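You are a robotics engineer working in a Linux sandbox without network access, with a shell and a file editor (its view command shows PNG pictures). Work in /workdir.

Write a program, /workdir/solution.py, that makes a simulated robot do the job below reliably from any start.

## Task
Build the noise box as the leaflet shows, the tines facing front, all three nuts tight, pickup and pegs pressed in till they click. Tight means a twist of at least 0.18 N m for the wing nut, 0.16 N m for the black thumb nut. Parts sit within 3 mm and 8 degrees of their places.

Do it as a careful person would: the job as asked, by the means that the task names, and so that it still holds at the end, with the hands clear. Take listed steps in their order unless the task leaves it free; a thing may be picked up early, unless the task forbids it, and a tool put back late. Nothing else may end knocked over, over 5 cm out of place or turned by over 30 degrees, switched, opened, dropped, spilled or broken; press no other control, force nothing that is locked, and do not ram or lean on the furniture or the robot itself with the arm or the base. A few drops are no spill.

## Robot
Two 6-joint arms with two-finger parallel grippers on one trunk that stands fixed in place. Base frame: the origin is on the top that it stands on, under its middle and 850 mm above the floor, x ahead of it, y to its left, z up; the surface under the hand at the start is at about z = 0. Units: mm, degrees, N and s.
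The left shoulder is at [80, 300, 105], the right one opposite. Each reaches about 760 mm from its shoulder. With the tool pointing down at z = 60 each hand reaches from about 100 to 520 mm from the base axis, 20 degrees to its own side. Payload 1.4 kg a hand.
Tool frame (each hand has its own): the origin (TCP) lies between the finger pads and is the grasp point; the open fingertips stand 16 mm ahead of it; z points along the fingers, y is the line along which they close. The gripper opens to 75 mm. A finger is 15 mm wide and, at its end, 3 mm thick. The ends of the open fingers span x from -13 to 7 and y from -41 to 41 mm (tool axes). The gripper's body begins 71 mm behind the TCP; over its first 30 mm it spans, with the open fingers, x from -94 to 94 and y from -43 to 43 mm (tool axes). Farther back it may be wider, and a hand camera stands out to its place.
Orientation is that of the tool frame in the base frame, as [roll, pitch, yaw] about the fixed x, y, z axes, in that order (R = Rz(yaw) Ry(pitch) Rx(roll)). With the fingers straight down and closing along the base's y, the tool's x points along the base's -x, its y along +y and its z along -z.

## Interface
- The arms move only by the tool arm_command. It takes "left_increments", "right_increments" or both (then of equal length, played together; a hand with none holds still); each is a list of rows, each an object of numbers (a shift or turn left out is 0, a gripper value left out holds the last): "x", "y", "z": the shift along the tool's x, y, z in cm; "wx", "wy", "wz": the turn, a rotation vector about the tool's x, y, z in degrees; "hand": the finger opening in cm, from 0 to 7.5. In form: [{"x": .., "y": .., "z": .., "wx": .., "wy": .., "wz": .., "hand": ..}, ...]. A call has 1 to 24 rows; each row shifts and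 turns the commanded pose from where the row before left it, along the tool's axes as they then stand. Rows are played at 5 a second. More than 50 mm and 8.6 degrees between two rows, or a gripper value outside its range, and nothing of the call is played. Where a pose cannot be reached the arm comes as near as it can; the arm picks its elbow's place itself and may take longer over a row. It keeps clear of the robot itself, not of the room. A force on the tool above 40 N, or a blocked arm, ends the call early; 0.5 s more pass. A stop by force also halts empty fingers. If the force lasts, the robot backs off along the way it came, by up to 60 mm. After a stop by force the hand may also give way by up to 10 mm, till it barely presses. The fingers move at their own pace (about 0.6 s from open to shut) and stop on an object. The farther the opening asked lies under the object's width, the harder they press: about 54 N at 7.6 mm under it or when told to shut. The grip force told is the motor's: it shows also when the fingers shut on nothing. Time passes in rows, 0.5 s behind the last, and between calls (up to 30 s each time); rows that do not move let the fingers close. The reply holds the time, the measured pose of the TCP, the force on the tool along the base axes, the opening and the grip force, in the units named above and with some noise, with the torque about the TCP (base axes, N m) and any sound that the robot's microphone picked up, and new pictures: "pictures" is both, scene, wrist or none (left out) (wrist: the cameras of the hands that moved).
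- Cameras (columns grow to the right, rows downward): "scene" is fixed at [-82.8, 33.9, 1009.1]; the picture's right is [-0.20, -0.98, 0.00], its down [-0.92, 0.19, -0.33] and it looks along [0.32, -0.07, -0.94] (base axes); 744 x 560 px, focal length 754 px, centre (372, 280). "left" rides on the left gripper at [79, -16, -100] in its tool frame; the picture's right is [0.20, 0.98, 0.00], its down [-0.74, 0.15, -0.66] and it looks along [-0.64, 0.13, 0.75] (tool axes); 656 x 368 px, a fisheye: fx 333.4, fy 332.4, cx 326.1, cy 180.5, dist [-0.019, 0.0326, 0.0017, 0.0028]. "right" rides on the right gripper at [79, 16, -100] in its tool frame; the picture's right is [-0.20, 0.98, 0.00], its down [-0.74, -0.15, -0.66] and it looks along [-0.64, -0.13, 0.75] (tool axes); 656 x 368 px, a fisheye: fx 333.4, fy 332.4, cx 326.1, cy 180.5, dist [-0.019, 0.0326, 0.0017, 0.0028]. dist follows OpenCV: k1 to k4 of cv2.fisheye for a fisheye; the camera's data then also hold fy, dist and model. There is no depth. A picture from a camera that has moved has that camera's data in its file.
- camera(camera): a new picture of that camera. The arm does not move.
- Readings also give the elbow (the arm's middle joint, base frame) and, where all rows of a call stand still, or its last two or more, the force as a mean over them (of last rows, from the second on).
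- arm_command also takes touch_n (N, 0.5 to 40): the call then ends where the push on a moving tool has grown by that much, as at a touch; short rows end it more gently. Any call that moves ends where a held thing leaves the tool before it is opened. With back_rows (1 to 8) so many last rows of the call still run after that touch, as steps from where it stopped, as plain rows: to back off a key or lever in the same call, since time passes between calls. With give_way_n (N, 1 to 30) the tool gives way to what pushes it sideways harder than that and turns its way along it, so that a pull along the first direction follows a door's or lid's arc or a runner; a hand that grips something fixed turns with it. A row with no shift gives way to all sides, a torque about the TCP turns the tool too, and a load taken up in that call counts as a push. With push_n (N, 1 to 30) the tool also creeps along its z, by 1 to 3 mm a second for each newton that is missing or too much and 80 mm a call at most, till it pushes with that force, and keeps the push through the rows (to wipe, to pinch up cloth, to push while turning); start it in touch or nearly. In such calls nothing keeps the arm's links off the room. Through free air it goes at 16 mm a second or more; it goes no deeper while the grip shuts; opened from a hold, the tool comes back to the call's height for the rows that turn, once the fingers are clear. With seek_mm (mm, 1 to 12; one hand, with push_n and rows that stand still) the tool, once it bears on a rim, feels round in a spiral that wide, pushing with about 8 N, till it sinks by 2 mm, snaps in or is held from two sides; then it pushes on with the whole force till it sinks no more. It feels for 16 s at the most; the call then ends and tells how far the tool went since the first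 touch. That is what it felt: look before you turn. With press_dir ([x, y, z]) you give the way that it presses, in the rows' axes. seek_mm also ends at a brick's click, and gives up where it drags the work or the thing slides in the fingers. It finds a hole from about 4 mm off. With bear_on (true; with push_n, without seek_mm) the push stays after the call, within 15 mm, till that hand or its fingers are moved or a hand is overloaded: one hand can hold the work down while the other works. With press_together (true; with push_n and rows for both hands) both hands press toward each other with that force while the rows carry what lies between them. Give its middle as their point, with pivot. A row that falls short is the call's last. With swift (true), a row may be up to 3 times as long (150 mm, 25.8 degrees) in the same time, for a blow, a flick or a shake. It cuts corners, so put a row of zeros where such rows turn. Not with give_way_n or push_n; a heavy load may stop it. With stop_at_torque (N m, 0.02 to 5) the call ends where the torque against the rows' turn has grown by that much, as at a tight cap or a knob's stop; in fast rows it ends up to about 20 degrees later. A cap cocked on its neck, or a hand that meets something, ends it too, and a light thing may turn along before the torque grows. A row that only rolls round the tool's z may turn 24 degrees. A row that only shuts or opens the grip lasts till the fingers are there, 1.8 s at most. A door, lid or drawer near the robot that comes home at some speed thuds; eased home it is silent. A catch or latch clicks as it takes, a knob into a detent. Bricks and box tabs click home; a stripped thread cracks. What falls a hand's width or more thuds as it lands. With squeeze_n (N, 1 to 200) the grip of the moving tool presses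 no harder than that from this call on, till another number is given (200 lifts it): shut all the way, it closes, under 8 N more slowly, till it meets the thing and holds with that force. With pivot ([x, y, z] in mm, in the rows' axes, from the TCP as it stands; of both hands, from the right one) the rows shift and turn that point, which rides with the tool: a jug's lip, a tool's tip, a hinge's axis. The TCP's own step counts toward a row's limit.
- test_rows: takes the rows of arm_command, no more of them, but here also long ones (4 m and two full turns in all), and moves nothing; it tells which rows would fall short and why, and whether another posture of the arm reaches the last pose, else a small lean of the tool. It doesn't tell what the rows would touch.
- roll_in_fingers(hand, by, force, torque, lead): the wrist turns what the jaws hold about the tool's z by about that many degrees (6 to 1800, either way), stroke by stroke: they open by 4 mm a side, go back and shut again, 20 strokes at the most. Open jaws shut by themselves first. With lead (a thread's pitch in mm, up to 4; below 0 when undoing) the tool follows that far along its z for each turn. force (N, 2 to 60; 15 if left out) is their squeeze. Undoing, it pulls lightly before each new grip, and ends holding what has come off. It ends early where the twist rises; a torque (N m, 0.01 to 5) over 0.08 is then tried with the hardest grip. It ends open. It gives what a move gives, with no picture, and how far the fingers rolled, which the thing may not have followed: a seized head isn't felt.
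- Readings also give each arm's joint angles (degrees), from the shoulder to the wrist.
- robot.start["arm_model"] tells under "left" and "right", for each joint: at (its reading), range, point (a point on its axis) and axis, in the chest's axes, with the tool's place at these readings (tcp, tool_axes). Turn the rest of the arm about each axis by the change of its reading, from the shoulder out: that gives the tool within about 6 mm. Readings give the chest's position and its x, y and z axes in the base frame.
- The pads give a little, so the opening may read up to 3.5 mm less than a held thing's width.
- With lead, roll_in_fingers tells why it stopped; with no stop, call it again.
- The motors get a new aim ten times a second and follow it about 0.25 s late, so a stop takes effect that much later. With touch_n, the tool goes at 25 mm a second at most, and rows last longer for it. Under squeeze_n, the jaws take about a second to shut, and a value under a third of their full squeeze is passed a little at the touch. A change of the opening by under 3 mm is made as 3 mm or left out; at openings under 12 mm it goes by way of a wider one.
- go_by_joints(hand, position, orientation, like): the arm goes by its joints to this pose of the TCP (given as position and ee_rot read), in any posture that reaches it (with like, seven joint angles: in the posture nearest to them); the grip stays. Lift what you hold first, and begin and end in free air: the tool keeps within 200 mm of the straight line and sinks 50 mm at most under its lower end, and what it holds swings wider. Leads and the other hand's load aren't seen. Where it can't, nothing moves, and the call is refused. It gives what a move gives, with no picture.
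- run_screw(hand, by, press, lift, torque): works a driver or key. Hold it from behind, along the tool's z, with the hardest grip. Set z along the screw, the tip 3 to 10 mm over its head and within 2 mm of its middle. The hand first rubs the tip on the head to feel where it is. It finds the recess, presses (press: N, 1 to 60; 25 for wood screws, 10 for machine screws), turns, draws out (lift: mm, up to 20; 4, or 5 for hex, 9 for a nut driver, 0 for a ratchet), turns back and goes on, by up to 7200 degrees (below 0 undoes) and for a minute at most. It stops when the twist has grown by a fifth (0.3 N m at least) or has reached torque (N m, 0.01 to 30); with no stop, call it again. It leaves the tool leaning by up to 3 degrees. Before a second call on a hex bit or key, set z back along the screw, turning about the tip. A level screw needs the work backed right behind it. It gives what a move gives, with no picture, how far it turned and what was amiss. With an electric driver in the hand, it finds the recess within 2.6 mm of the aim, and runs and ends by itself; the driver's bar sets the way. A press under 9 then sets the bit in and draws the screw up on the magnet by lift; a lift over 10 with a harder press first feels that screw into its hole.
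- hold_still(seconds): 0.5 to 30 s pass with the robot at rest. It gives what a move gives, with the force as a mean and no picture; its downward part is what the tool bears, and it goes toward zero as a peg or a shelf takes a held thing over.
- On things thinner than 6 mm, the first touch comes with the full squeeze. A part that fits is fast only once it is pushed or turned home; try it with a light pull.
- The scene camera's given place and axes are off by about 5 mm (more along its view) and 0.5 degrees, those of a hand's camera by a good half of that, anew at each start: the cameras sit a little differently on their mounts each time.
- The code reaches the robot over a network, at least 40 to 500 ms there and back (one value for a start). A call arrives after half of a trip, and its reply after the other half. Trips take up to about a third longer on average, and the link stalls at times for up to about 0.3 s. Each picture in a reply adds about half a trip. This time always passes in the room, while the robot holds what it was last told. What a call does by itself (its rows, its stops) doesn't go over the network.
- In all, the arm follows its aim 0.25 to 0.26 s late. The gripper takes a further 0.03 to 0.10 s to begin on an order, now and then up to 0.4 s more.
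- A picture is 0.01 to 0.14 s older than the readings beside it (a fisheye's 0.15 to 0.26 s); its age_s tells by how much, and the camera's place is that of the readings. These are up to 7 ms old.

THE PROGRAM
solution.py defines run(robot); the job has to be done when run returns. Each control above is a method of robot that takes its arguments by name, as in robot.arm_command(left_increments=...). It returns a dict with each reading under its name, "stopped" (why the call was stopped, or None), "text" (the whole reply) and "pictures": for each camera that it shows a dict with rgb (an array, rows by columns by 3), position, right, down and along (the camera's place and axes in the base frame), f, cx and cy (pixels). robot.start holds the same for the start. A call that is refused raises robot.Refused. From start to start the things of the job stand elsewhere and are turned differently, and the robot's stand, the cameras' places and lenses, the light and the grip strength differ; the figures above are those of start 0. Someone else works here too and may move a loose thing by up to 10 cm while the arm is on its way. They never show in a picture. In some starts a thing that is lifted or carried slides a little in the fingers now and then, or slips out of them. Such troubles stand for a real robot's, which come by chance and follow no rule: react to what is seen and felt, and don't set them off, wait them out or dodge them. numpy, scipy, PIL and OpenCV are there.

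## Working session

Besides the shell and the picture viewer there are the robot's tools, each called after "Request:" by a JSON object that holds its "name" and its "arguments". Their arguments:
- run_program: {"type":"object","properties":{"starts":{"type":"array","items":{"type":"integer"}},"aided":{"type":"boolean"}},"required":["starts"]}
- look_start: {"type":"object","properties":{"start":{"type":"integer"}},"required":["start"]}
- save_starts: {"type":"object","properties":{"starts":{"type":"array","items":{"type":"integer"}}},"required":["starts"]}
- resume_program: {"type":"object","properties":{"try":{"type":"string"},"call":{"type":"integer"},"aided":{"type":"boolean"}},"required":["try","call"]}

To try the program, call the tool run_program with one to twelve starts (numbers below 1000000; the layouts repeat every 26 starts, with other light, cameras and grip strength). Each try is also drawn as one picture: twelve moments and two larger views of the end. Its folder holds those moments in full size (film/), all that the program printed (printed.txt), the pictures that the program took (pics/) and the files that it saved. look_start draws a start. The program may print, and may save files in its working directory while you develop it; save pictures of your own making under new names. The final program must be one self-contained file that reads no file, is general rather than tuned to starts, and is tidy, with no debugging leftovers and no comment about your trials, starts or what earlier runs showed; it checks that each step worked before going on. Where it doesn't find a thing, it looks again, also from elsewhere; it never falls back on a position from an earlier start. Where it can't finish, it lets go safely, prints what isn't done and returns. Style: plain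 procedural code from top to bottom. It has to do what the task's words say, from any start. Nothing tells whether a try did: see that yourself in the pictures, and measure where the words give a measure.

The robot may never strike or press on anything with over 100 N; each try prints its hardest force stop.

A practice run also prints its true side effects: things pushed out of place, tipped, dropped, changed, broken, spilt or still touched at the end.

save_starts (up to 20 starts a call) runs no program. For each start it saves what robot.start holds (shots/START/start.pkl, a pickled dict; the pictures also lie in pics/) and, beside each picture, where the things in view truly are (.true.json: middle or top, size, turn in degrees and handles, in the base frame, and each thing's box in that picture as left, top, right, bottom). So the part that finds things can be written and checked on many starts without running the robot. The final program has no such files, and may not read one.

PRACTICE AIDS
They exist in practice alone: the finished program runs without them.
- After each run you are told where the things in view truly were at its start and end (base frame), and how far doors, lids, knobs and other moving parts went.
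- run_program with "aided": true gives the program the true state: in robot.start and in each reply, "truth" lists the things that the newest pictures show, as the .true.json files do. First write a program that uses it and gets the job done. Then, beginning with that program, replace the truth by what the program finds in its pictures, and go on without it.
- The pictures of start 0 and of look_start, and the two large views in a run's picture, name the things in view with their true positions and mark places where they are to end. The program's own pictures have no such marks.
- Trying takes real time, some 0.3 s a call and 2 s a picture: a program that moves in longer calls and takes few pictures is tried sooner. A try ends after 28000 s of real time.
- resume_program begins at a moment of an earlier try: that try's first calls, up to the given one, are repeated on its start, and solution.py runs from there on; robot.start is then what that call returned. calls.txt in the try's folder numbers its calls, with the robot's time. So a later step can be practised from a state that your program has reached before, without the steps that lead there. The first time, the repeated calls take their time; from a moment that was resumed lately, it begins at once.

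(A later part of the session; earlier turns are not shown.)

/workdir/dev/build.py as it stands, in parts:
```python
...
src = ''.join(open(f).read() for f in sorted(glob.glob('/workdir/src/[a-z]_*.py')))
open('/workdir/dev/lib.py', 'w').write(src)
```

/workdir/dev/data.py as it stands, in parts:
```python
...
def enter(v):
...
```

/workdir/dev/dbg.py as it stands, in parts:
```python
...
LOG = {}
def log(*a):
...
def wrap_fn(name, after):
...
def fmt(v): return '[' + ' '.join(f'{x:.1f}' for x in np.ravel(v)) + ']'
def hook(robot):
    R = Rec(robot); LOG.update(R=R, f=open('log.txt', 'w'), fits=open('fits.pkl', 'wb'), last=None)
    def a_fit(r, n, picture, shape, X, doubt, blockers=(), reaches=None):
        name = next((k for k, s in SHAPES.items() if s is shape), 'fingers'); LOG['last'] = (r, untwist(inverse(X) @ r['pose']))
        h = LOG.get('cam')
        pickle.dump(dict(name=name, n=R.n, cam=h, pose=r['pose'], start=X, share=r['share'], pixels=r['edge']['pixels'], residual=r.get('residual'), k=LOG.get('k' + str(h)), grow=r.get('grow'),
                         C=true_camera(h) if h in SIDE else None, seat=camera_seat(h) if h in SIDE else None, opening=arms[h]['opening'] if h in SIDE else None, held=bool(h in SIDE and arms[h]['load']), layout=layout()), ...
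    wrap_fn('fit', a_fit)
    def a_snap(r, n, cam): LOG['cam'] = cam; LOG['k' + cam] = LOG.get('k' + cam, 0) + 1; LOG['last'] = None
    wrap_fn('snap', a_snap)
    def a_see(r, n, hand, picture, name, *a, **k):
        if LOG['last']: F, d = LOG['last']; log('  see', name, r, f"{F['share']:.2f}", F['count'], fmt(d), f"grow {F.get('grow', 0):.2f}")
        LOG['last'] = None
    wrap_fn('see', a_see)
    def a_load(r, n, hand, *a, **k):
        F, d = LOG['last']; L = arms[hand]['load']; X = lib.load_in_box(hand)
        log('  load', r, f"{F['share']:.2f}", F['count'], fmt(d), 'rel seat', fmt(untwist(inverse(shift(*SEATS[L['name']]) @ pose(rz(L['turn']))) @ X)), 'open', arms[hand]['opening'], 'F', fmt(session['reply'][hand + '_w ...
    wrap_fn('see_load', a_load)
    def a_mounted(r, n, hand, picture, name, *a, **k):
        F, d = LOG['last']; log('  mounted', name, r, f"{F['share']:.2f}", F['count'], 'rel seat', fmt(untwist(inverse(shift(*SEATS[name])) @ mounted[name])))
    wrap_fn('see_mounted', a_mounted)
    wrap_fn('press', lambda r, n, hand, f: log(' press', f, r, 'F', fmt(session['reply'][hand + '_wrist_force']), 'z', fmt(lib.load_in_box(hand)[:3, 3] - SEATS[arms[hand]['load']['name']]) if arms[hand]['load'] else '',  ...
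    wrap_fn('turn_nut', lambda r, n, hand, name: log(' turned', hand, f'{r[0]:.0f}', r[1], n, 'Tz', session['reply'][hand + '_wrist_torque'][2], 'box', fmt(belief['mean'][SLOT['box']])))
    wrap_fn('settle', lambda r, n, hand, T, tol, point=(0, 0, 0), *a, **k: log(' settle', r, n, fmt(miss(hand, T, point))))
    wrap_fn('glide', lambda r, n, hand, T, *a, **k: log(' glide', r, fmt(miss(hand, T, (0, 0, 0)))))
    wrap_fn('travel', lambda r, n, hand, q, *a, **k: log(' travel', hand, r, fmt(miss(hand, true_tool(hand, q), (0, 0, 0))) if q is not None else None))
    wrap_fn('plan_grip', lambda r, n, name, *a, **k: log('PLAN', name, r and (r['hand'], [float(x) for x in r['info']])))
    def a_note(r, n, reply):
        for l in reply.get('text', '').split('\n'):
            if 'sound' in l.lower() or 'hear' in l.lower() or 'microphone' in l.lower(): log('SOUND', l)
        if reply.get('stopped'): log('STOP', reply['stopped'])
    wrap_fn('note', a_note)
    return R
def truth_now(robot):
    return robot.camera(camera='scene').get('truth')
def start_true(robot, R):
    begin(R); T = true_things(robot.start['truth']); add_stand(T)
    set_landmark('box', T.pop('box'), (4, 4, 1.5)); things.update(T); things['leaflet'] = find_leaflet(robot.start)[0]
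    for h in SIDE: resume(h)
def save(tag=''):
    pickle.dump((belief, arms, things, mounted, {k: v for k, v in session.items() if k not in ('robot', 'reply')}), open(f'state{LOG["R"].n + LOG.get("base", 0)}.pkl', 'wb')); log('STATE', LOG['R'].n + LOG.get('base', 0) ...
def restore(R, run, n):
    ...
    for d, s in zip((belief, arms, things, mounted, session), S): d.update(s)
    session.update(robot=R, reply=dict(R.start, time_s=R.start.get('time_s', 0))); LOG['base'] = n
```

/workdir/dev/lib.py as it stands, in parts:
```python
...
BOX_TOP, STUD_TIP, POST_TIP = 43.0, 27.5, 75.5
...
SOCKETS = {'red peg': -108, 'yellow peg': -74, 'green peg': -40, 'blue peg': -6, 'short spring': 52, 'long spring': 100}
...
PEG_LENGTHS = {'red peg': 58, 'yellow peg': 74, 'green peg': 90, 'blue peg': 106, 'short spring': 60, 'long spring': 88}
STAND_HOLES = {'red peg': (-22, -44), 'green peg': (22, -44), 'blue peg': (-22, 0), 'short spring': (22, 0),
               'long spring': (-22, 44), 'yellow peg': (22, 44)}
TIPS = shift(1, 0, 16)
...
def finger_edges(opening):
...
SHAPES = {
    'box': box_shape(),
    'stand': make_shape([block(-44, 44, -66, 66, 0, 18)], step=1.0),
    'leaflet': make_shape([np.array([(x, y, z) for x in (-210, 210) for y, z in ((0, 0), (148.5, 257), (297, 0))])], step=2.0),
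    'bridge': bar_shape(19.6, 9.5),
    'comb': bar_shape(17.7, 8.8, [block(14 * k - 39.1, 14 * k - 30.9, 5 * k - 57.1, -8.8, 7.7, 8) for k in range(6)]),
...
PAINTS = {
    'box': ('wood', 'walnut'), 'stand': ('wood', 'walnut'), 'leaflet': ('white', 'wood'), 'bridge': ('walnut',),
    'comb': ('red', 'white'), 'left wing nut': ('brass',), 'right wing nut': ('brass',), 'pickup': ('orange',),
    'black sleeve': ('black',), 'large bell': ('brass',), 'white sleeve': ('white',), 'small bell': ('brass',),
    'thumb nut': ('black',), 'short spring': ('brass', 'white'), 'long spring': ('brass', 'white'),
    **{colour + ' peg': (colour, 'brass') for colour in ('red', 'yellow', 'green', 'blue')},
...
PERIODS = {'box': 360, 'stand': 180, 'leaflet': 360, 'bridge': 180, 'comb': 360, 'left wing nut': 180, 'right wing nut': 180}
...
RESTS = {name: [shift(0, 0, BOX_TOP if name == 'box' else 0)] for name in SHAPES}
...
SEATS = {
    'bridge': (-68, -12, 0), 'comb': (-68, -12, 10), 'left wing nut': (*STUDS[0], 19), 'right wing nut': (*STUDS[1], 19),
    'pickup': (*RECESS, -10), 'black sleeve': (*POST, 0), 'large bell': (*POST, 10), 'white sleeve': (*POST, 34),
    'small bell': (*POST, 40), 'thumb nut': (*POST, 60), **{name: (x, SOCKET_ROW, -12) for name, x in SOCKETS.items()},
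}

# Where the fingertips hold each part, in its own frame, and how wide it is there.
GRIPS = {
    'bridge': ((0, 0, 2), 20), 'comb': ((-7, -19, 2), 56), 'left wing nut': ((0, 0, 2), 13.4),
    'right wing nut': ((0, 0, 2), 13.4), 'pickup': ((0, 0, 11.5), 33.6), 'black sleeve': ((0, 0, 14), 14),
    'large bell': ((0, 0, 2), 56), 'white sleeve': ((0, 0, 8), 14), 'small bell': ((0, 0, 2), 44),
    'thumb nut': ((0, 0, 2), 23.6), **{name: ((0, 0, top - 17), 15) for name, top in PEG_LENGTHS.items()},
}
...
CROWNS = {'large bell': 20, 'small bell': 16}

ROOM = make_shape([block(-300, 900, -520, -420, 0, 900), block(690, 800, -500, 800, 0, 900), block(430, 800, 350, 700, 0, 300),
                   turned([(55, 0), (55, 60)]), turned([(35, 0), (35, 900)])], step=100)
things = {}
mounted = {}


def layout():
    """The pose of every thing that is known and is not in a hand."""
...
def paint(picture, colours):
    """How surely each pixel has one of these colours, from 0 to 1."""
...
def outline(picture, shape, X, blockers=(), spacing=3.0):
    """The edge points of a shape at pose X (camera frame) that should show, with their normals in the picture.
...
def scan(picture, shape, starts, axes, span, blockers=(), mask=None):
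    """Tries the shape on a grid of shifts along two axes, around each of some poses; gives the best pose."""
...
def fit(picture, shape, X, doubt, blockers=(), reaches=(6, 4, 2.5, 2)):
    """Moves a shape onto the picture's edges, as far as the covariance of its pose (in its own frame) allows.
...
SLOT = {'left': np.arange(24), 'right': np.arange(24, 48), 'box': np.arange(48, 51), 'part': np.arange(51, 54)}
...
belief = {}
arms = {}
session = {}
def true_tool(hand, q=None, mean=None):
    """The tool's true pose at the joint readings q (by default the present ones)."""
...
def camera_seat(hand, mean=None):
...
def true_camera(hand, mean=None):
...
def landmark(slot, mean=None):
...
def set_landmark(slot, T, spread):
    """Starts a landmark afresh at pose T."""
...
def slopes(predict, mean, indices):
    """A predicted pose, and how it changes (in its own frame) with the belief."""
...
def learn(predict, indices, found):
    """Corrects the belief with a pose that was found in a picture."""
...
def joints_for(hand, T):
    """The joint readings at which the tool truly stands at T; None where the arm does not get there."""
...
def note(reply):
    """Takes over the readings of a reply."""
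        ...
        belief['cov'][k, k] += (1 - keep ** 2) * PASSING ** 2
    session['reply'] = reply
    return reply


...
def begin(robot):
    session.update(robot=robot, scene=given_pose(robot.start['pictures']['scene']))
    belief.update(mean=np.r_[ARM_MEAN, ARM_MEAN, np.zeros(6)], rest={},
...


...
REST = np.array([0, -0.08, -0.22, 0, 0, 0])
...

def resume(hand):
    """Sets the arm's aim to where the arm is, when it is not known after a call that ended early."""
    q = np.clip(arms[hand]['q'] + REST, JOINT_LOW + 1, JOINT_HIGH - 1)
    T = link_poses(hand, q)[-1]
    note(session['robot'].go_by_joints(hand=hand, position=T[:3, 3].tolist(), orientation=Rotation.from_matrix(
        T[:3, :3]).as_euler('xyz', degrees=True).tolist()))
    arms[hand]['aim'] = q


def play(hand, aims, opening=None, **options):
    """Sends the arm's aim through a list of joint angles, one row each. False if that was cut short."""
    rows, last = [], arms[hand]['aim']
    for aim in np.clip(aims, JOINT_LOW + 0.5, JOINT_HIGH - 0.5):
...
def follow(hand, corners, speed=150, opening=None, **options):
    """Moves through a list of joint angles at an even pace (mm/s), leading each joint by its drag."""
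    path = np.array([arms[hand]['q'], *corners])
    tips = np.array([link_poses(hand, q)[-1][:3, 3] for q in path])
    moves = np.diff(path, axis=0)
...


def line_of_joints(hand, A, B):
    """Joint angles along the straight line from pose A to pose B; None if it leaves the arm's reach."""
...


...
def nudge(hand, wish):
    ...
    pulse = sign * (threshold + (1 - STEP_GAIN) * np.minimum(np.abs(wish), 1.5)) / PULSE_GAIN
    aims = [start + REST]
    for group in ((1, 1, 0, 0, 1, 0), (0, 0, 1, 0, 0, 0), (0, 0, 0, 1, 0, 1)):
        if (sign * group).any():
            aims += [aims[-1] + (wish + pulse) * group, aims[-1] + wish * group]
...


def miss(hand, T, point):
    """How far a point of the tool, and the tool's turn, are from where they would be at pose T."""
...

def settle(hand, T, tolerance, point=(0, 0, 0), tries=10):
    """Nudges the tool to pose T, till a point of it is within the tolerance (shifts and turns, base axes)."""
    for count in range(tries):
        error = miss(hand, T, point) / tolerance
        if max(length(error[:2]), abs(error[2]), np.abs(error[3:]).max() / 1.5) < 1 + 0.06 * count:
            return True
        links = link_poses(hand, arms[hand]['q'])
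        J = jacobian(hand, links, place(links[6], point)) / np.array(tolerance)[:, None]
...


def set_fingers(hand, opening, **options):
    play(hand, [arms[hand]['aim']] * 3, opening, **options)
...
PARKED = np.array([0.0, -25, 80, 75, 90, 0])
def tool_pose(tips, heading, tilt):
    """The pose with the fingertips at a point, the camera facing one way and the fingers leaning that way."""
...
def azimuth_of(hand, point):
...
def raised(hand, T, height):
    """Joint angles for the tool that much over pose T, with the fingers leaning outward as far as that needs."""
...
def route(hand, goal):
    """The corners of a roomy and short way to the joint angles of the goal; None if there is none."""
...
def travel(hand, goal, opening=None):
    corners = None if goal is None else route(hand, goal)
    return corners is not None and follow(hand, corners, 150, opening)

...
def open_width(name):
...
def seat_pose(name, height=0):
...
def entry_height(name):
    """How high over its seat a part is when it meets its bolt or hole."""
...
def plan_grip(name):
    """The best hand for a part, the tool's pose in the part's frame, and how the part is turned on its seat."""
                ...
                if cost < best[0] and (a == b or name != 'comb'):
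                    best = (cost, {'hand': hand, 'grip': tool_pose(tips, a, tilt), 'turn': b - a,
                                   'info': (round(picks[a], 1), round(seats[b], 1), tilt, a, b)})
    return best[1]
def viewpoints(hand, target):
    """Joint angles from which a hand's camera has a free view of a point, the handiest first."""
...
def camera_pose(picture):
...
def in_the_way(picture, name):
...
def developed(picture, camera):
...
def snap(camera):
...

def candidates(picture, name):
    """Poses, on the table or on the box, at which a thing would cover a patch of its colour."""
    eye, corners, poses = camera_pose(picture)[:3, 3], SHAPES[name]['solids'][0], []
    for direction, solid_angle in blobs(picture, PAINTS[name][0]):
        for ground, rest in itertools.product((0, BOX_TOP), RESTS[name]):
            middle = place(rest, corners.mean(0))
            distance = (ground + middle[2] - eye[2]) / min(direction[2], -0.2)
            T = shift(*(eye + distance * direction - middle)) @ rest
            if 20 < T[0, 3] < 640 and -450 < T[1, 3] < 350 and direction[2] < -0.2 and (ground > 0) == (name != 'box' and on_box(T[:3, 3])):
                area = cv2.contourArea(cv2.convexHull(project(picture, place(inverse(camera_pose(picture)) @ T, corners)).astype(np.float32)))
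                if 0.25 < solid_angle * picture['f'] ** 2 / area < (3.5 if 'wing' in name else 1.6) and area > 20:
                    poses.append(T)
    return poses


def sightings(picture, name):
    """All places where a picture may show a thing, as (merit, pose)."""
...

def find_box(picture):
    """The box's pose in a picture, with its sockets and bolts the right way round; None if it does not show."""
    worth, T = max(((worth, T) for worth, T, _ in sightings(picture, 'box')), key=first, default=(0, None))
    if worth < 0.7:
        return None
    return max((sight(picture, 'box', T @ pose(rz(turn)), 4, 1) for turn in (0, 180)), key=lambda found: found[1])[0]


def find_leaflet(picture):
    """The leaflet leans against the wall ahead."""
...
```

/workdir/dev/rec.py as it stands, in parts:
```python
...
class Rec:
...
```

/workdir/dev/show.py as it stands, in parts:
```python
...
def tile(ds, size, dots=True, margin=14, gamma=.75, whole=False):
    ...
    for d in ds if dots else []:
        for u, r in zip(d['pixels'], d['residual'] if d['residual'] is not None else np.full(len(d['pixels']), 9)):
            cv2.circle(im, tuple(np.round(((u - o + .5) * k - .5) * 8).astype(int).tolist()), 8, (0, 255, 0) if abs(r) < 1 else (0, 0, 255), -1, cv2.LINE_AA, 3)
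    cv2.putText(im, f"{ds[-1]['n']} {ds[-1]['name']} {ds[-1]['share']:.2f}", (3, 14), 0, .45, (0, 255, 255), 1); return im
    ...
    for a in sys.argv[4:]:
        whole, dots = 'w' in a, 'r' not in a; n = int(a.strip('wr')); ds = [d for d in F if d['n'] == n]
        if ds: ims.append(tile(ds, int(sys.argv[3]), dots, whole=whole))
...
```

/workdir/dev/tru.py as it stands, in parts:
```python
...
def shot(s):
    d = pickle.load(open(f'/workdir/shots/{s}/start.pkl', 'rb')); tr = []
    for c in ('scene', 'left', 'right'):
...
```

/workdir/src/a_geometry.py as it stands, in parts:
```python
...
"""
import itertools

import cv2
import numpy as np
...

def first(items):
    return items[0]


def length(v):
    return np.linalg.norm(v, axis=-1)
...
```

```bash
cd /workdir; rm src/h_seeing.py src/i_steps.py; python3 - <<'E'
import sys; sys.path.insert(0,'dev')
from sub import *
swap('src/h_finding.py','candidates','''
def candidates(picture, name):
    """Poses, on the table or on the box, at which a thing would cover a patch of its colour."""
    camera, corners, poses = camera_pose(picture), SHAPES[name]['solids'][0], []
    taken = [T[:3, 3] for other, T in layout().items() if other not in (name, 'box') and name not in ('box', 'stand')]
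    for (direction, solid_angle), ground, rest in itertools.product(blobs(picture, PAINTS[name][0]), (0, BOX_TOP), RESTS[name]):
        middle = place(rest, corners.mean(0))
        spot = camera[:3, 3] + direction * (ground + middle[2] - camera[2, 3]) / min(direction[2], -0.2)
        if direction[2] < -0.2 and 20 < spot[0] < 640 and -450 < spot[1] < 350 and (ground > 0) == (name in SEATS and on_box(spot)):
            T = shift(*(spot - middle)) @ rest
            area = cv2.contourArea(cv2.convexHull(project(picture, place(inverse(camera) @ T, corners)).astype(np.float32)))
            if 0.25 < solid_angle * picture['f'] ** 2 / (area + 1) < (3.5 if 'wing' in name else 1.6) and area > 20:
                poses += [T] if all(length(other - T[:3, 3]) > 12 for other in taken) else []
    return poses
''')
swap('src/h_finding.py','sightings','''
def best_sighting(picture, name):
    """The pose at which a picture most likely shows a thing, and its merit."""
    size, best = length(SHAPES[name]['points'][:, :2]).max(), (None, 0)
    for T in candidates(picture, name):
        if outline(picture, SHAPES[name], inverse(camera_pose(picture)) @ T, in_the_way(picture, name))['shown'] > 0.3:
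            T, worth, shown = sight(picture, name, T, 3 + 0.4 * size, PERIODS.get(name, 0) / 2)
            if worth > best[1] and shown > (0.4 if name == 'box' else 0.65):
                best = T, worth
    return best
''')
swap('src/h_finding.py','find_box','''
def find_box(picture):
    """Takes note of the box, with its sockets and bolts the right way round; tells whether it shows."""
    T, worth = best_sighting(picture, 'box')
    if worth > 0.8:
        both = [sight(picture, 'box', T @ pose(rz(turn)), 4, 1) for turn in (0, 180)]
        set_landmark('box', max(both, key=lambda found: found[1] - 0.03 * found[0][1, 0])[0], (9, 9, 1.5))
    return worth > 0.8
''')
s=open('src/h_finding.py').read()
s+='''def alike(name, T):
    """Of the poses in which a thing looks as it does at T, the one that is turned least from the one known."""
    if name not in things or T[2, 2] < 0.9 or things[name][2, 2] < 0.9:
        return T
    turn = yaw_of(T) - yaw_of(things[name])
    return T @ pose(rz(wrap(turn, PERIODS.get(name, 1e-3)) - turn))


def note_stand(picture, T):
    """Takes note of the stand and its pegs, whose heads tell which way round it is."""
    def heads_seen(S):
        heads = {name: place(inverse(camera_pose(picture)) @ S, (*STAND_HOLES[name], PEG_LENGTHS[name] - 2)) for name in racked}
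        return sum(sample(paint(picture, PAINTS[name][:1]), project(picture, head[None, None]))[0, 0]
                   for name, head in heads.items() if 'peg' in name)
    lead = heads_seen(T) - heads_seen(T @ pose(rz(180)))
    if abs(lead) > 1.5 or 'stand' in things:
        things['stand'] = T @ pose(rz(180)) if lead < -1.5 else T
        things.update({name: things['stand'] @ shift(*STAND_HOLES[name], 6) for name in racked})


def loose_things():
    held = [arm['load']['name'] for arm in arms.values() if arm['load']]
    return [name for name in ('stand', *SEATS) if name not in (*mounted, *racked, *held)]


def notice(picture):
    """Takes note of the leaflet and of the loose things that a hand's picture shows."""
    T, worth, shown = sight(picture, 'leaflet', things['leaflet'], 30, 3)
    if worth > 1.3 and shown > 0.3:
        things['leaflet'] = T
    for name in sorted(loose_things(), key=lambda name: name in things):
        T, worth = best_sighting(picture, name)
        if worth > 1.4:
            far = length(T[:3, 3] - camera_pose(picture)[:3, 3]) > 380
            if far and name in things and length(T[:3, 3] - things[name][:3, 3]) < 25:
                continue
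            if name == 'stand':
                note_stand(picture, alike(name, T))
            else:
                things[name] = alike(name, T)


'''
open('src/h_finding.py','w').write(s)
sub('src/a_geometry.py','def first(items):\n    return items[0]\n\n\n','')
sub('src/c_parts.py',"mounted = {}\n","mounted = {}\nracked = set(STAND_HOLES)\n","-520, -420,","-520, -425,")
sub('src/g_planning.py',""", 'turn': b - a,
                                   'info': (round(picks[a], 1), round(seats[b], 1), tilt, a, b)})""",", 'turn': b - a})")
swap('src/f_motion.py','resume','''
def resume(hand):
    """Sets the arm's aim to where the arm is, when it is not known after a call that ended early."""
    q, robot = np.clip(arms[hand]['q'] + REST, JOINT_LOW + 1, JOINT_HIGH - 1), session['robot']
    T = link_poses(hand, q)[-1]
    try:
        note(robot.go_by_joints(hand=hand, position=T[:3, 3].tolist(),
                                orientation=Rotation.from_matrix(T[:3, :3]).as_euler('xyz', degrees=True).tolist()))
        arms[hand]['aim'] = q
    except robot.Refused:
        arms[hand]['aim'] = arms[hand]['q']
''')
sub('src/f_motion.py',"""    path = np.array([arms[hand]['q'], *corners])
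""","""    if not corners or any(q is None for q in corners):
        return False
    path = np.array([arms[hand]['q'], *corners])
""","""    aims = [start + REST]
    for group in ((1, 1, 0, 0, 1, 0), (0, 0, 1, 0, 0, 0), (0, 0, 0, 1, 0, 1)):
""","""    aims, links = [start + REST], link_poses(hand, start)
    sinking = -jacobian(hand, links, links[6, :3, 3])[2] * wish
    for group in sorted(((1, 1, 0, 0, 1, 0), (0, 0, 1, 0, 0, 0), (0, 0, 0, 1, 0, 1)), key=sinking.dot):
""","""        error = miss(hand, T, point) / tolerance
        if max(length(error[:2]), abs(error[2]), np.abs(error[3:]).max() / 1.5) < 1 + 0.06 * count:
            return True
""","""        error = miss(hand, T, point) / tolerance
        if size_of(error) < 1 + 0.06 * count:
            return True
""","def settle(","""def size_of(error):
    return max(length(error[:2]), abs(error[2]), np.abs(error[3:]).max() / 1.5)


def settle(""","def set_fingers(","""def shoulder_step(hand, q, depth):
    \"\"\"The change of the joints that lowers the tool by that much, with the shoulder alone.\"\"\"
    links = link_poses(hand, q)
    return np.array([0, -depth / jacobian(hand, links, links[6, :3, 3])[2, 1], 0, 0, 0, 0])


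def dip(hand, depth):
    \"\"\"Lowers the tool slowly on a sure track: all joints but the shoulder stay stuck.\"\"\"
    start, step = arms[hand]['q'] + REST, shoulder_step(hand, arms[hand]['q'], depth)
    lead = np.sign(step) * 0.8
    return play(hand, [start + lead + step * share for share in (*np.linspace(0, 1, int(abs(depth) / 2) + 2), 1, 1)])


def set_fingers(""")
swap('src/f_motion.py','line_of_joints','')
swap('src/f_motion.py','glide','''
def glide(hand, T, speed=60):
    """Moves the tool straight to pose T."""
    A = true_tool(hand)
    step = gap(A, T)
    parts = int(max(length(step[:3]) / 15, length(step[3:]) / 10)) + 1
    return follow(hand, [joints_for(hand, pose(twist(step * k / parts)[:3, :3] @ A[:3, :3], A[:3, 3] + step[:3] * k / parts))
                         for k in range(1, parts + 1)], speed)
''')
sub('src/g_planning.py',"""    corners = None if goal is None else route(hand, goal)
    return corners is not None and follow(hand, corners, 150, opening)""","""    return goal is not None and follow(hand, route(hand, goal), 150, opening)""")
sub('src/e_belief.py',"    session['reply'] = reply\n","    session['reply'] = reply\n    session['clicks'] += bool(re.search('heard:.*(snap|click)', reply.get('text', '')))\n","session.update(robot=robot, ","session.update(robot=robot, clicks=0, ")
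sub('src/a_geometry.py',"import itertools\n","import itertools\nimport re\n")
E
cat > src/i_seeing.py <<'E'
# ---------------------------------------------------------------- measuring with the hands' cameras

def blur(information, spread):
    """What is left of an information matrix when the measurement has a further error of this spread."""
    return np.linalg.solve(np.eye(6) + information @ np.diag(np.square(spread)), information)


def convinces(picture, name, found):
    if name == 'box':
        return found['share'] > 0.6
    return found['share'] > 0.45 and merit(picture, name, found) > (0.55 if 'spring' in name else 0.9)


def see_fingers(picture):
    """Learns from the fingers' edges how the camera sits on the hand."""
    hand = picture['camera']
    shape, seat = finger_edges(arms[hand]['opening']), SLOT[hand][10:16]

    def predict(mean):
        return inverse(camera_seat(hand, mean))
    X, H = slopes(predict, belief['mean'], seat)
    X = scan(picture, shape, [shift(0, 0, depth) @ X for depth in (-8, -4, 0, 4, 8)], X[:3, :2].T, 6)
    found = fit(picture, shape, X, H @ belief['cov'] @ H.T + np.diag([1, 1, 1, 0.1, 0.1, 0.1]) ** 2)
    if found['share'] > 0.6:
        learn(predict, seat, found)
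    return found['share'] > 0.6


def see(picture, name):
    """Finds the box, or the part that is the landmark, near where it is expected, and learns from it.

    Tells whether it is there; None if too little of it would show."""
    hand, slot = picture['camera'], 'box' if name == 'box' else 'part'
    shape, blockers, indices = SHAPES[name], in_the_way(picture, name), np.r_[SLOT[hand], SLOT[slot]]

    def predict(mean):
        return inverse(true_camera(hand, mean)) @ landmark(slot, mean)
    X, H = slopes(predict, belief['mean'], indices)
    doubt = H @ belief['cov'] @ H.T
    spread, reaches = np.sqrt(np.diag(doubt)), (6, 4, 2.5, 2)
    if len(outline(picture, shape, X, blockers)['points']) < (150 if slot == 'box' else 20):
        return None
    if spread[:3].max() > 1.5 or slot == 'part':
        turns = np.arange(-2, 3) * spread[5] if spread[5] > 1 else [0]
        depths = (0, -15, 15) if spread[2] > 6 and slot == 'box' else [0]
        X = scan(picture, shape, [X @ pose(rz(turn), (0, 0, z)) for turn in turns for z in depths],
                 true_camera(hand)[:2, :3], min(3 * spread[:2].max() + 3, 60), blockers, paint(picture, PAINTS[name]))
        reaches = (12, 9) + reaches if spread[:3].max() > 3 and slot == 'box' else reaches
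    found = fit(picture, shape, X, 4 * doubt + np.diag([0.5, 0.5, 0.5, 0.2, 0.2, 0.2]) ** 2, blockers, reaches)
    if not convinces(picture, name, found):
        return False
    found['information'] = blur(found['information'], (0.1, 0.1, 0.15, 0.05, 0.05, 0.05) if slot == 'box' else
                                (0.15, 0.15, 1.5, 3, 3, 0.5))
    learn(predict, indices, found)
    return True


def box_may_slide(spread):
    k = SLOT['box']
    belief['cov'][k, k] += (spread ** 2, spread ** 2, (spread / 3) ** 2)


def see_box(picture):
    """Keeps track of the box, also if it has slid."""
    seen, cov = see(picture, 'box'), belief['cov'].copy()
    for spread in (3, 12):
        if seen is False:
            box_may_slide(spread)
            seen = see(picture, 'box')
    if not seen:
        belief['cov'] = cov
    return seen


def see_load(picture, spread):
    """Finds the held part anew. It is off by this spread (tool axes, at the fingertips), or more if it has slid."""
    load, seat = arms[picture['camera']]['load'], camera_seat(picture['camera'])
    name, tips = load['name'], inverse(load['pose']) @ TIPS
    shape, blockers, X = SHAPES[name], in_the_way(picture, name), inverse(seat) @ load['pose']
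    A = np.array([untwist(tips @ twist(0.01 * axis) @ inverse(tips)) / 0.01 for axis in np.eye(6)]).T
    found = fit(picture, shape, X, A @ np.diag(np.square(spread)) @ A.T, blockers)
    if found['share'] < 0.8 * load['share'] or np.abs(untwist(inverse(X @ tips) @ found['pose'] @ tips) / spread).max() > 5:
        starts = [X @ tips @ pose(ry(turn)) @ inverse(tips) for turn in range(-24, 25, 3)]
        start = scan(picture, shape, starts, seat[[0, 2], :3], 8, blockers, paint(picture, PAINTS[name]))
        slid = fit(picture, shape, start, A @ np.diag([1.5, 0.3, 1.5, 1, 4, 1]) ** 2 @ A.T, blockers)
        found = slid if slid['share'] > found['share'] + 0.02 else found
    if not convinces(picture, name, found):
        return False
    load.update(pose=seat @ found['pose'], share=found['share'])
    return True


def see_mounted(picture, name, height, turn):
    """Finds a part on its bolt or in its hole anew; it may be off by that height and turn."""
    box, shape, blockers = inverse(camera_pose(picture)) @ landmark('box'), SHAPES[name], in_the_way(picture, name)
    turns = np.arange(-int(turn / 4), int(turn / 4) + 1) * 4
    starts = [box @ mounted[name] @ pose(rz(angle), (0, 0, z)) for angle in turns for z in range(-height, height + 1)]
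    start = scan(picture, shape, starts, box[:3, :2].T, 0, blockers, paint(picture, PAINTS[name]))
    found = fit(picture, shape, start, np.diag([0.1, 0.1, 1, 0.3, 0.3, min(turn, 3) + 0.01]) ** 2, blockers, (4, 2.5, 2))
    if not convinces(picture, name, found):
        return False
    mounted[name] = upright_on_seat(name, inverse(box) @ found['pose'])
    return True


def upright_on_seat(name, X):
    return pose(rz(yaw_of(X)), (*SEATS[name][:2], X[2, 3]))


E
cat > src/j_steps.py <<'E'
# ---------------------------------------------------------------- looking around

LOOKOUTS = ((400, -290, 0), (200, -290, 0), (400, -90, 0), (100, -130, 0), (420, 100, 0), (250, 230, 0), (100, 120, 0))


def need(done, complaint):
    if not done:
        raise RuntimeError(complaint)


def park(hand):
    if np.abs(arms[hand]['q'] - PARKED).max() > 5:
        need(travel(hand, PARKED), f'the {hand} arm found no way to its rest')


def make_room(hand):
    park('left' if hand == 'right' else 'right')


def look_toward(target, choice=0):
    """A picture of a point from a free hand; a later choice is from another side. None if there is no such view."""
    for hand in sorted(SIDE, key=lambda hand: -SIDE[hand] * target[1]):
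        if not arms[hand]['load']:
            make_room(hand)
            views = viewpoints(hand, np.array(target, float))
            if views and travel(hand, views[choice * len(views) // 3], 75):
                return snap(hand)
    return None


def calibrate(hand):
    """Shows the fingers and the box to a hand's camera from several places."""
    side, seen = SIDE[hand], 0
    for x, y, z, turn in ((-40, 30, 170, 0), (-90, 0, 150, 45), (-10, 50, 130, -45), (-70, 40, 115, 0)):
        tips = place(landmark('box'), (x * side, y, z))
        if travel(hand, raised(hand, tool_pose(tips, azimuth_of(hand, tips) + turn * side, 0), 0)):
            for opening in () if seen else (50, 75):
                set_fingers(hand, opening)
                see_fingers(snap(hand))
            picture = snap(hand)
            seen += bool(see(picture, 'box'))
            if seen > 1:
                notice(picture)
    need(seen > 1, f'the {hand} camera does not find the box')
    park(hand)


def search_box():
    for choice in range(3):
        if choice == 0 and find_box(snap('scene')):
            return
        picture = look_toward((250, 0, BOX_TOP), choice)
        if picture and find_box(picture):
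            return
    need(False, 'the box is not found')


def search(name):
    """Looks for a thing: where it was last, where the scene camera suspects it, and all over the table."""
    last = things.pop(name, None)
    for choice in range(2):
        hint = best_sighting(snap('scene'), name)[0]
        for target in [T[:3, 3] for T in (last, hint) if T is not None] + list(LOOKOUTS):
            picture = look_toward(target, choice)
            if picture:
                see_box(picture)
                notice(picture)
            if name in things:
                return
        for hand in SIDE:
            park(hand)
    need(False, f'the {name} is not found')


def survey():
    """Finds everything, and learns where the hands truly are."""
    picture = developed(session['robot'].start['pictures']['scene'], 'scene')
    find_leaflet(picture)
    box_seen = find_box(picture)
    for hand in SIDE:
        resume(hand)
        back_off(hand)
        park(hand)
    if not box_seen:
        search_box()
    box_as_given = landmark('box')
    for hand in SIDE:
        calibrate(hand)
    if box_seen:
        session['scene'] = landmark('box') @ inverse(box_as_given) @ session['scene']
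    for name in loose_things():
        if name not in things:
            search(name)


# ---------------------------------------------------------------- taking a part

def back_off(hand):
    follow(hand, [raised(hand, true_tool(hand), 15), raised(hand, true_tool(hand), 45)], 80)


def look_at_part(picture, name):
    seen = see(picture, name)
    things[name] = landmark('part')
    return seen


def hover_over(name):
    """Brings the best hand over a part, following it if it has been moved; gives the plan for its grip."""
    for _ in range(5):
        if name not in things:
            search(name)
        plan, expected = plan_grip(name), things[name]
        need(plan, f'there is no room to take the {name}')
        hand = plan['hand']
        make_room(hand)
        need(travel(hand, raised(hand, expected @ plan['grip'], 55), open_width(name)), f'there is no way to the {name}')
        picture = snap(hand)
        see_box(picture)
        notice(picture)
        moved = gap(expected, things[name])
        if length(moved[:3]) < 12 and length(moved[3:]) < 12:
            set_landmark('part', things[name], (3, 3, 3 if name in PERIODS else 0.01))
            if look_at_part(picture, name):
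                return plan
            search('stand' if name in racked else name)
    need(False, f'the {name} is not seen clearly')


def take(name):
    """Shuts the fingers on a part; gives the hand."""
    plan = hover_over(name)
    hand, grip = plan['hand'], plan['grip']

    def look():
        picture = snap(hand)
        see_box(picture)
        need(look_at_part(picture, name), f'the {name} is no longer in its place')
    need(follow(hand, [joints_for(hand, shift(0, 0, 22) @ things[name] @ grip)], 80), f'the way to the {name} is blocked')
    look()
    need(glide(hand, shift(0, 0, 2) @ things[name] @ grip), f'the way to the {name} is blocked')
    for _ in range(3):
        look()
        if size_of(miss(hand, things[name] @ grip, TIPS[:3, 3]) / GRASP) < 1.3:
            break
        settle(hand, things[name] @ grip, GRASP, TIPS[:3, 3], 6)
    need(size_of(miss(hand, things[name] @ grip, TIPS[:3, 3]) / GRASP) < 3, f'the fingers do not get round the {name}')
    need(abs(set_fingers(hand, 0) + 1.2 - GRIPS[name][1]) < 3, f'the fingers missed the {name}')
    see_box(snap(hand))
    origin = things.pop(name)
    racked.discard(name)
    offset = untwist(inverse(true_tool(hand) @ TIPS) @ origin @ grip @ TIPS) * (1, 0, 1, 0, 1, 0)
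    arms[hand]['load'] = {'name': name, 'pose': TIPS @ twist(offset) @ inverse(grip @ TIPS), 'turn': plan['turn'],
                          'origin': origin, 'share': 0.8}
    return hand


def look_at_load(hand, spread=(0.2, 0.1, 0.1, 0.2, 0.4, 0.2)):
    name = arms[hand]['load']['name']
    need(arms[hand]['opening'] > 2, f'the {name} has slipped out')
    picture = snap(hand)
    box_seen = see_box(picture)
    need(see_load(picture, spread), f'the {name} is not seen in the fingers')
    return box_seen


def lift(hand):
    glide(hand, shift(0, 0, 24) @ true_tool(hand))
    look_at_load(hand, (0.7, 0.3, 0.3, 0.5, 1, 0.5))


# ---------------------------------------------------------------- fitting a part

GRASP = np.array([0.8, 0.8, 0.8, 1.3, 1.3, 1.6])
FINE = np.array([0.4, 0.4, 1.0, 1.2, 1.2, 1.2])


def tool_over_seat(hand, height):
    load = arms[hand]['load']
    return seat_pose(load['name'], height) @ pose(rz(load['turn'])) @ inverse(load['pose'])


def load_in_box(hand):
    return inverse(landmark('box')) @ true_tool(hand) @ arms[hand]['load']['pose']


def off_seat(hand):
    """How far the held part is beside its seat, and how far over it."""
    name = arms[hand]['load']['name']
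    hole = (0, 0, CROWNS.get(name, 0))
    offset = place(load_in_box(hand), hole) - hole - SEATS[name]
    return length(offset[:2]), offset[2]


def look_at_seat(hand):
    need(look_at_load(hand), 'the box is not seen')


def line_up(hand, entry, height, slack, aside):
    """Holds the part that high over its entry, where a dip will bring it onto it."""
    load = arms[hand]['load']
    tolerance = slack * FINE * (1, 1, 1, 1, 1, 0.6 if load['name'] in ('bridge', 'comb') else 4)
    for count in range(5):
        q = joints_for(hand, tool_over_seat(hand, entry - 1.5) @ shift(*aside, 0))
        need(q is not None, f'the place of the {load["name"]} is out of reach')
        T, hole = true_tool(hand, q - shoulder_step(hand, q, height + 1.5)), place(load['pose'], (0, 0, CROWNS.get(load['name'], 0)))
        if size_of(miss(hand, T, hole) / tolerance) < 1.2 + 0.1 * count:
            return
        settle(hand, T, tolerance, hole, 8)
        look_at_seat(hand)


def thread_on(hand):
    """Brings the held part onto its bolt or into its hole."""
    name = arms[hand]['load']['name']
    crown = CROWNS.get(name, 0)
    entry = entry_height(name) - crown
    need(travel(hand, joints_for(hand, tool_over_seat(hand, entry + crown + 12))), f'the {name} did not get to its place')
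    look_at_seat(hand)
    if crown:
        glide(hand, tool_over_seat(hand, entry + 10), 30)
        look_at_seat(hand)
    for aside in ((0, 0), (0, 0), (0.9, 0), (-0.9, 0), (0, 0.9), (0, -0.9)):
        line_up(hand, entry, 7, 3, aside)
        line_up(hand, entry, 4, 1, aside)
        dip(hand, off_seat(hand)[1] - entry + 10)
        box_may_slide(0.3)
        look_at_seat(hand)
        beside, over = off_seat(hand)
        if beside < 1.8 and over < entry - (1.8 if 'nut' in name else 3.5):
            return
        dip(hand, over - entry - 7)
        look_at_seat(hand)
    need(False, f'the {name} does not go on')


def let_go(hand, opening):
    name = arms[hand]['load']['name']
    mounted[name], arms[hand]['load'] = upright_on_seat(name, load_in_box(hand)), None
    set_fingers(hand, opening)


def look_at_mounted(hand, name, height, turn):
    picture = snap(hand)
    box_may_slide(0.5)
    see_box(picture)
    return see_mounted(picture, name, height, turn if name in PERIODS else 0)


def press_home(hand):
    """Pushes the held part straight down, harder and harder, till it clicks."""
    load = arms[hand]['load']
    for force in (12, 20, 30, 30):
        if session['clicks'] == load['clicks']:
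            down = -link_poses(hand, arms[hand]['q'])[-1][2, :3]
            note(session['robot'].arm_command(**{hand + '_increments': [{'z': 0.0}] * 12}, push_n=force, press_dir=down.tolist()))
    resume(hand)
    need(session['clicks'] > load['clicks'], f'the {load["name"]} does not click')


def set_down(hand):
    """Lowers the held part along its bolt or into its hole, and leaves it on its seat."""
    name = arms[hand]['load']['name']
    for depth in (3, 7, 12):
        glide(hand, tool_over_seat(hand, -depth), 30)
        box_may_slide(1)
        look_at_seat(hand)
        if off_seat(hand)[1] < (5 if name in PRESSED else 1.5):
            break
    if name in PRESSED:
        press_home(hand)
        look_at_seat(hand)
    let_go(hand, min(GRIPS[name][1] + 12, 75))
    back_off(hand)
    need(look_at_mounted(hand, name, 5, 3), f'the {name} is not seen on its seat')
    need(abs(mounted[name][2, 3] - SEATS[name][2]) < 6, f'the {name} is not down on its seat')


# ---------------------------------------------------------------- screwing a nut down

def swing(hand, T, name, angles, rise=0):
    """Joint angles for the tool at pose T, turned about a nut's bolt by each angle, as far as the arm gets."""
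    axis, path = seat_pose(name), []
    for angle in angles:
        q = joints_for(hand, axis @ pose(rz(angle), (0, 0, rise)) @ inverse(axis) @ T)
        if q is None or abs(q[5]) > 110 or (path and abs(q[5] - path[-1][5]) > 30):
            break
        path.append(q)
    return path


def twist_of(hand):
    return session['reply'][hand + '_wrist_torque'][2]


def turn_nut(hand, name):
    """Turns the gripped nut as far as the wrist goes, or till it is tight. Gives the angle and whether it is tight."""
    start, tight = true_tool(hand), False
    if not (follow(hand, swing(hand, start, name, range(-6, -200, -6), -6), 200, stop_at_torque=0.12) and twist_of(hand) < 0.2):
        for q in swing(hand, true_tool(hand), name, range(-6, -200, -6), -8):
            play(hand, [q + REST] * 3)
            tight = twist_of(hand) > (0.42 if 'wing' in name else 0.34)
            if tight or arms[hand]['opening'] < 2:
                break
    return (yaw_of(start) - yaw_of(true_tool(hand)) + 30) % 360 - 30, tight


def nut_grip(name, heading):
    return landmark('box') @ mounted[name] @ tool_pose(GRIPS[name][0], heading, 0)


def grip_nut_anew(hand, name, wide):
    """Takes the nut with the hand and from the side that leave the longest stroke; gives that hand."""
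    _, side, heading = max((len(swing(side, nut_grip(name, heading), name, range(0, -200, -10))) + 3 * (side == hand), side, heading)
                           for side in SIDE for heading in ((0, 180) if 'wing' in name else range(0, 360, 20)))
    back = swing(side, nut_grip(name, heading), name, range(0, -200, -10), 3)
    need(back, f'the {name} is out of reach')
    apart = [np.abs(q - arms[side]['q']).max() for q in back]
    if min(apart) < 25:
        follow(side, back[np.argmin(apart)::-1], 200)
    else:
        back_off(hand)
        make_room(side)
        need(travel(side, raised(side, nut_grip(name, heading), 30), wide), f'there is no way to the {name}')
        look_at_mounted(side, name, 2, 12)
        glide(side, shift(0, 0, 3) @ nut_grip(name, heading))
    need(look_at_mounted(side, name, 2, 12) or look_at_mounted(side, name, 6, 90), f'the {name} is not seen on its bolt')
    settle(side, nut_grip(name, heading), (1, 1, 1, 1.5, 1.5, 4), TIPS[:3, 3], 6)
    need(abs(set_fingers(side, 0) + 1.2 - GRIPS[name][1]) < 3, f'the fingers missed the {name}')
    return side


def screw_down(hand):
    """Screws down the nut that the hand holds on its bolt, stroke by stroke, till it is tight."""
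    name = arms[hand]['load']['name']
    wide = 48 if 'wing' in name else 40
    tight = turn_nut(hand, name)[1]
    let_go(hand, wide)
    for _ in range(2 * int(entry_height(name)) + 12):
        if tight and mounted[name][2, 3] < SEATS[name][2] + 6:
            back_off(hand)
            need(look_at_mounted(hand, name, 2, 40), f'the {name} is not seen on its seat')
            return
        hand = grip_nut_anew(hand, name, wide)
        angle, tight = turn_nut(hand, name)
        set_fingers(hand, wide)
        mounted[name] = mounted[name] @ pose(rz(-angle), (0, 0, -angle / 360))
    need(False, f'the {name} does not get tight')


def mount(name):
    hand = take(name)
    arms[hand]['load']['clicks'] = session['clicks']
    lift(hand)
    thread_on(hand)
    if 'nut' in name:
        screw_down(hand)
    else:
        set_down(hand)


E
python3 - <<'E'
import sys; sys.path.insert(0,'/workdir/dev')
from sub import *
import os; os.chdir('/workdir')
sub('src/c_parts.py',"# Where the fingertips hold","PRESSED = ('pickup', *SOCKETS)\n\n# Where the fingertips hold")
swap('dev/tru.py','find_leaflet','')
swap('dev/dbg.py','hook','''
def hook(robot):
    R = Rec(robot); LOG.update(R=R, f=open('log.txt', 'w'), fits=open('fits.pkl', 'wb'), last=None, quiet=False)
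    def a_fit(r, n, picture, shape, X, doubt, blockers=(), reaches=None):
        name = next((k for k, s in SHAPES.items() if s is shape), 'fingers'); h = picture['camera']
        r['count'] = int(r['edge'].get('found', np.zeros(1)).sum()); r['merit'] = lib.merit(picture, name, r) if name in PAINTS else 0
        LOG['last'] = (r, untwist(inverse(X) @ r['pose']))
        if LOG['quiet'] and r['merit'] < 1.2: return
        pickle.dump(dict(name=name, n=R.n, cam=h, pose=r['pose'], start=X, share=r['share'], merit=r['merit'], pixels=r['edge']['pixels'].astype(np.float32), found=r['edge'].get('found'), k=LOG.get('k' + str(h), 0), quiet=LOG['quiet'],
                         C=camera_pose(picture), seat=camera_seat(h) if h in SIDE else None, opening=arms[h]['opening'] if h in SIDE else None, held=bool(h in SIDE and arms[h]['load']), layout=None if LOG['quiet'] else layout()), LOG['fits']); LOG['fits'].flush()
    wrap_fn('fit', a_fit)
    f0 = lib.sight
    def sight_(*a):
        LOG['quiet'] = True; r = f0(*a); LOG['quiet'] = False; LOG['last'] = None; return r
    lib.sight = sight_
    n0 = lib.notice
    def notice_(p):
        old = dict(things); n0(p)
        log('  notice', '; '.join(f"{k} {fmt(T[:3, 3])}" + (f" moved {length(T[:3, 3] - old[k][:3, 3]):.0f}" if k in old else ' new') for k, T in things.items() if k not in racked and (k not in old or length(T[:3, 3] - old[k][:3, 3]) > 6)))
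    lib.notice = notice_
    def a_snap(r, n, cam): LOG['k' + cam] = LOG.get('k' + cam, 0) + 1; LOG['last'] = None
    wrap_fn('snap', a_snap)
    def q(F): return f"{F['share']:.2f}/{F['merit']:.2f} {F['count']}"
    def a_see(r, n, picture, name, *a, **k):
        if LOG['last']: F, d = LOG['last']; log('  see', name, r, q(F), fmt(d))
        LOG['last'] = None
    wrap_fn('see', a_see)
    def a_load(r, n, picture, *a, **k):
        hand = picture['camera']; F, d = LOG['last']; L = arms[hand]['load']; X = lib.load_in_box(hand)
        log('  load', r, q(F), fmt(d), 'rel', fmt(untwist(inverse(shift(*SEATS[L['name']]) @ pose(rz(L['turn']))) @ X)), 'open', arms[hand]['opening'], 'F', fmt(session['reply'][hand + '_wrist_force']))
    wrap_fn('see_load', a_load)
    def a_mounted(r, n, picture, name, *a, **k):
        F, d = LOG['last']; log('  mounted', name, r, q(F), 'z', f'{mounted[name][2, 3] - SEATS[name][2]:.1f} yaw {yaw_of(mounted[name]):.0f}')
    wrap_fn('see_mounted', a_mounted)
    wrap_fn('turn_nut', lambda r, n, hand, name: log(' turned', hand, f'{r[0]:.0f}', r[1], n, 'Tz', session['reply'][hand + '_wrist_torque'][2], 'box', fmt(belief['mean'][SLOT['box']])))
    wrap_fn('settle', lambda r, n, hand, T, tol, point=(0, 0, 0), *a, **k: log(' settle', r, n, fmt(miss(hand, T, point))))
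    wrap_fn('dip', lambda r, n, hand, d: log(' dip', f'{d:.1f}', r))
    wrap_fn('glide', lambda r, n, hand, T, *a, **k: log(' glide', r, fmt(miss(hand, T, (0, 0, 0)))))
    wrap_fn('travel', lambda r, n, hand, q, *a, **k: log(' travel', hand, r, fmt(true_tool(hand)[:3, 3])))
    wrap_fn('plan_grip', lambda r, n, name, *a, **k: log('PLAN', name, r and (r['hand'], 'tilt %.0f' % np.degrees(np.arccos(min(1, -r['grip'][2, 2]))), r['turn'])))
    nd = lib.need
    def need_(done, c):
        if not done: log('TROUBLE', c)
        nd(done, c)
    lib.need = need_
    def a_note(r, n, reply):
        for l in reply.get('text', '').split('\\n'):
            if 'heard' in l: log('SOUND', l, 'F', fmt(reply['left_wrist_force']), fmt(reply['right_wrist_force']))
        if reply.get('stopped'): log('STOP', reply['stopped'][:90])
    wrap_fn('note', a_note)
    return R
''')
swap('dev/dbg.py','start_true','')
sub('dev/dbg.py',"if k not in ('robot', 'reply')}), open","if k not in ('robot', 'reply')}, racked), open","    session.update(robot=R, reply","    racked.intersection_update(S[5]); session.update(robot=R, reply")
sub('dev/show.py',"d['residual'] if d['residual'] is not None else np.full(len(d['pixels']), 9)","d['found'] if d['found'] is not None else np.zeros(len(d['pixels']))","if abs(r) < 1 else","if r else",
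"""n = int(a.strip('wr')); ds = [d for d in F if d['n'] == n]""","""n = int(a.strip('wrq')); ds = [d for d in F if d['n'] == n and (d['quiet'] == ('q' in a))]""")
E
cat > dev/exp8.py <<'E'
from dbg import *
def run(robot):
    R = hook(robot); begin(R); lib.survey()
    for name in SEATS:
        save('before ' + name)
        for k in range(2):
            try: lib.mount(name); break
            except RuntimeError as e:
                print('FAILED', e)
                if 'no longer' not in str(e): save('failed'); return
                for h in SIDE:
                    if true_tool(h)[2, 3] < 150: lib.back_off(h)
    for h in SIDE: lib.park(h)
E
python3 dev/build.py; sed -i 's/exp7/exp8/' solution.py; python3 -m pyflakes dev/lib.py 2>&1 | head; cat > dev/q9.py <<'E'
import sys, os; sys.path.insert(0,'/workdir/dev'); os.makedirs('/tmp/w',exist_ok=True); os.chdir('/tmp/w')
from data import *
import time
for s in (28,46):
    views,A,R=load(s); truth=dict(things); things.clear(); things['leaflet']=truth['leaflet']; t0=time.time()
    for v in views[2:5]+views[9:12]:
        p=enter(v); notice(p)
        see_box(p)
    print(s,time.time()-t0,{k:(round(float(length(things[k][:2,3]-truth[k][:2,3])),1) if k in things else None) for k in truth})
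E
python3 dev/q9.py
```

```text
python3.13: No module named pyflakes
28 12.643149375915527 {'bridge': 4.2, 'comb': 1.6, 'black sleeve': 2.4, 'large bell': 2.6, 'white sleeve': 0.9, 'small bell': 2.2, 'pickup': 1.2, 'thumb nut': 1.3, 'short spring': 0.7, 'long spring': 1.1, 'red peg': 0.8, 'yellow peg': 1.0, 'green peg': 0.5, 'blue peg': 0.9, 'left wing nut': 66.1, 'right wing nut': 66.8, 'stand': 0.8, 'leaflet': 0.0}
46 9.80118703842163 {'bridge': 4.2, 'comb': 4.6, 'black sleeve': 2.1, 'large bell': 5.3, 'white sleeve': 2.4, 'small bell': 1.6, 'pickup': 3.4, 'thumb nut': 3.6, 'short spring': 3.9, 'long spring': 2.7, 'red peg': 3.6, 'yellow peg': 3.6, 'green peg': 3.6, 'blue peg': 3.9, 'left wing nut': 123.6, 'right wing nut': 122.0, 'stand': 3.5, 'leaflet': 13.9}
```

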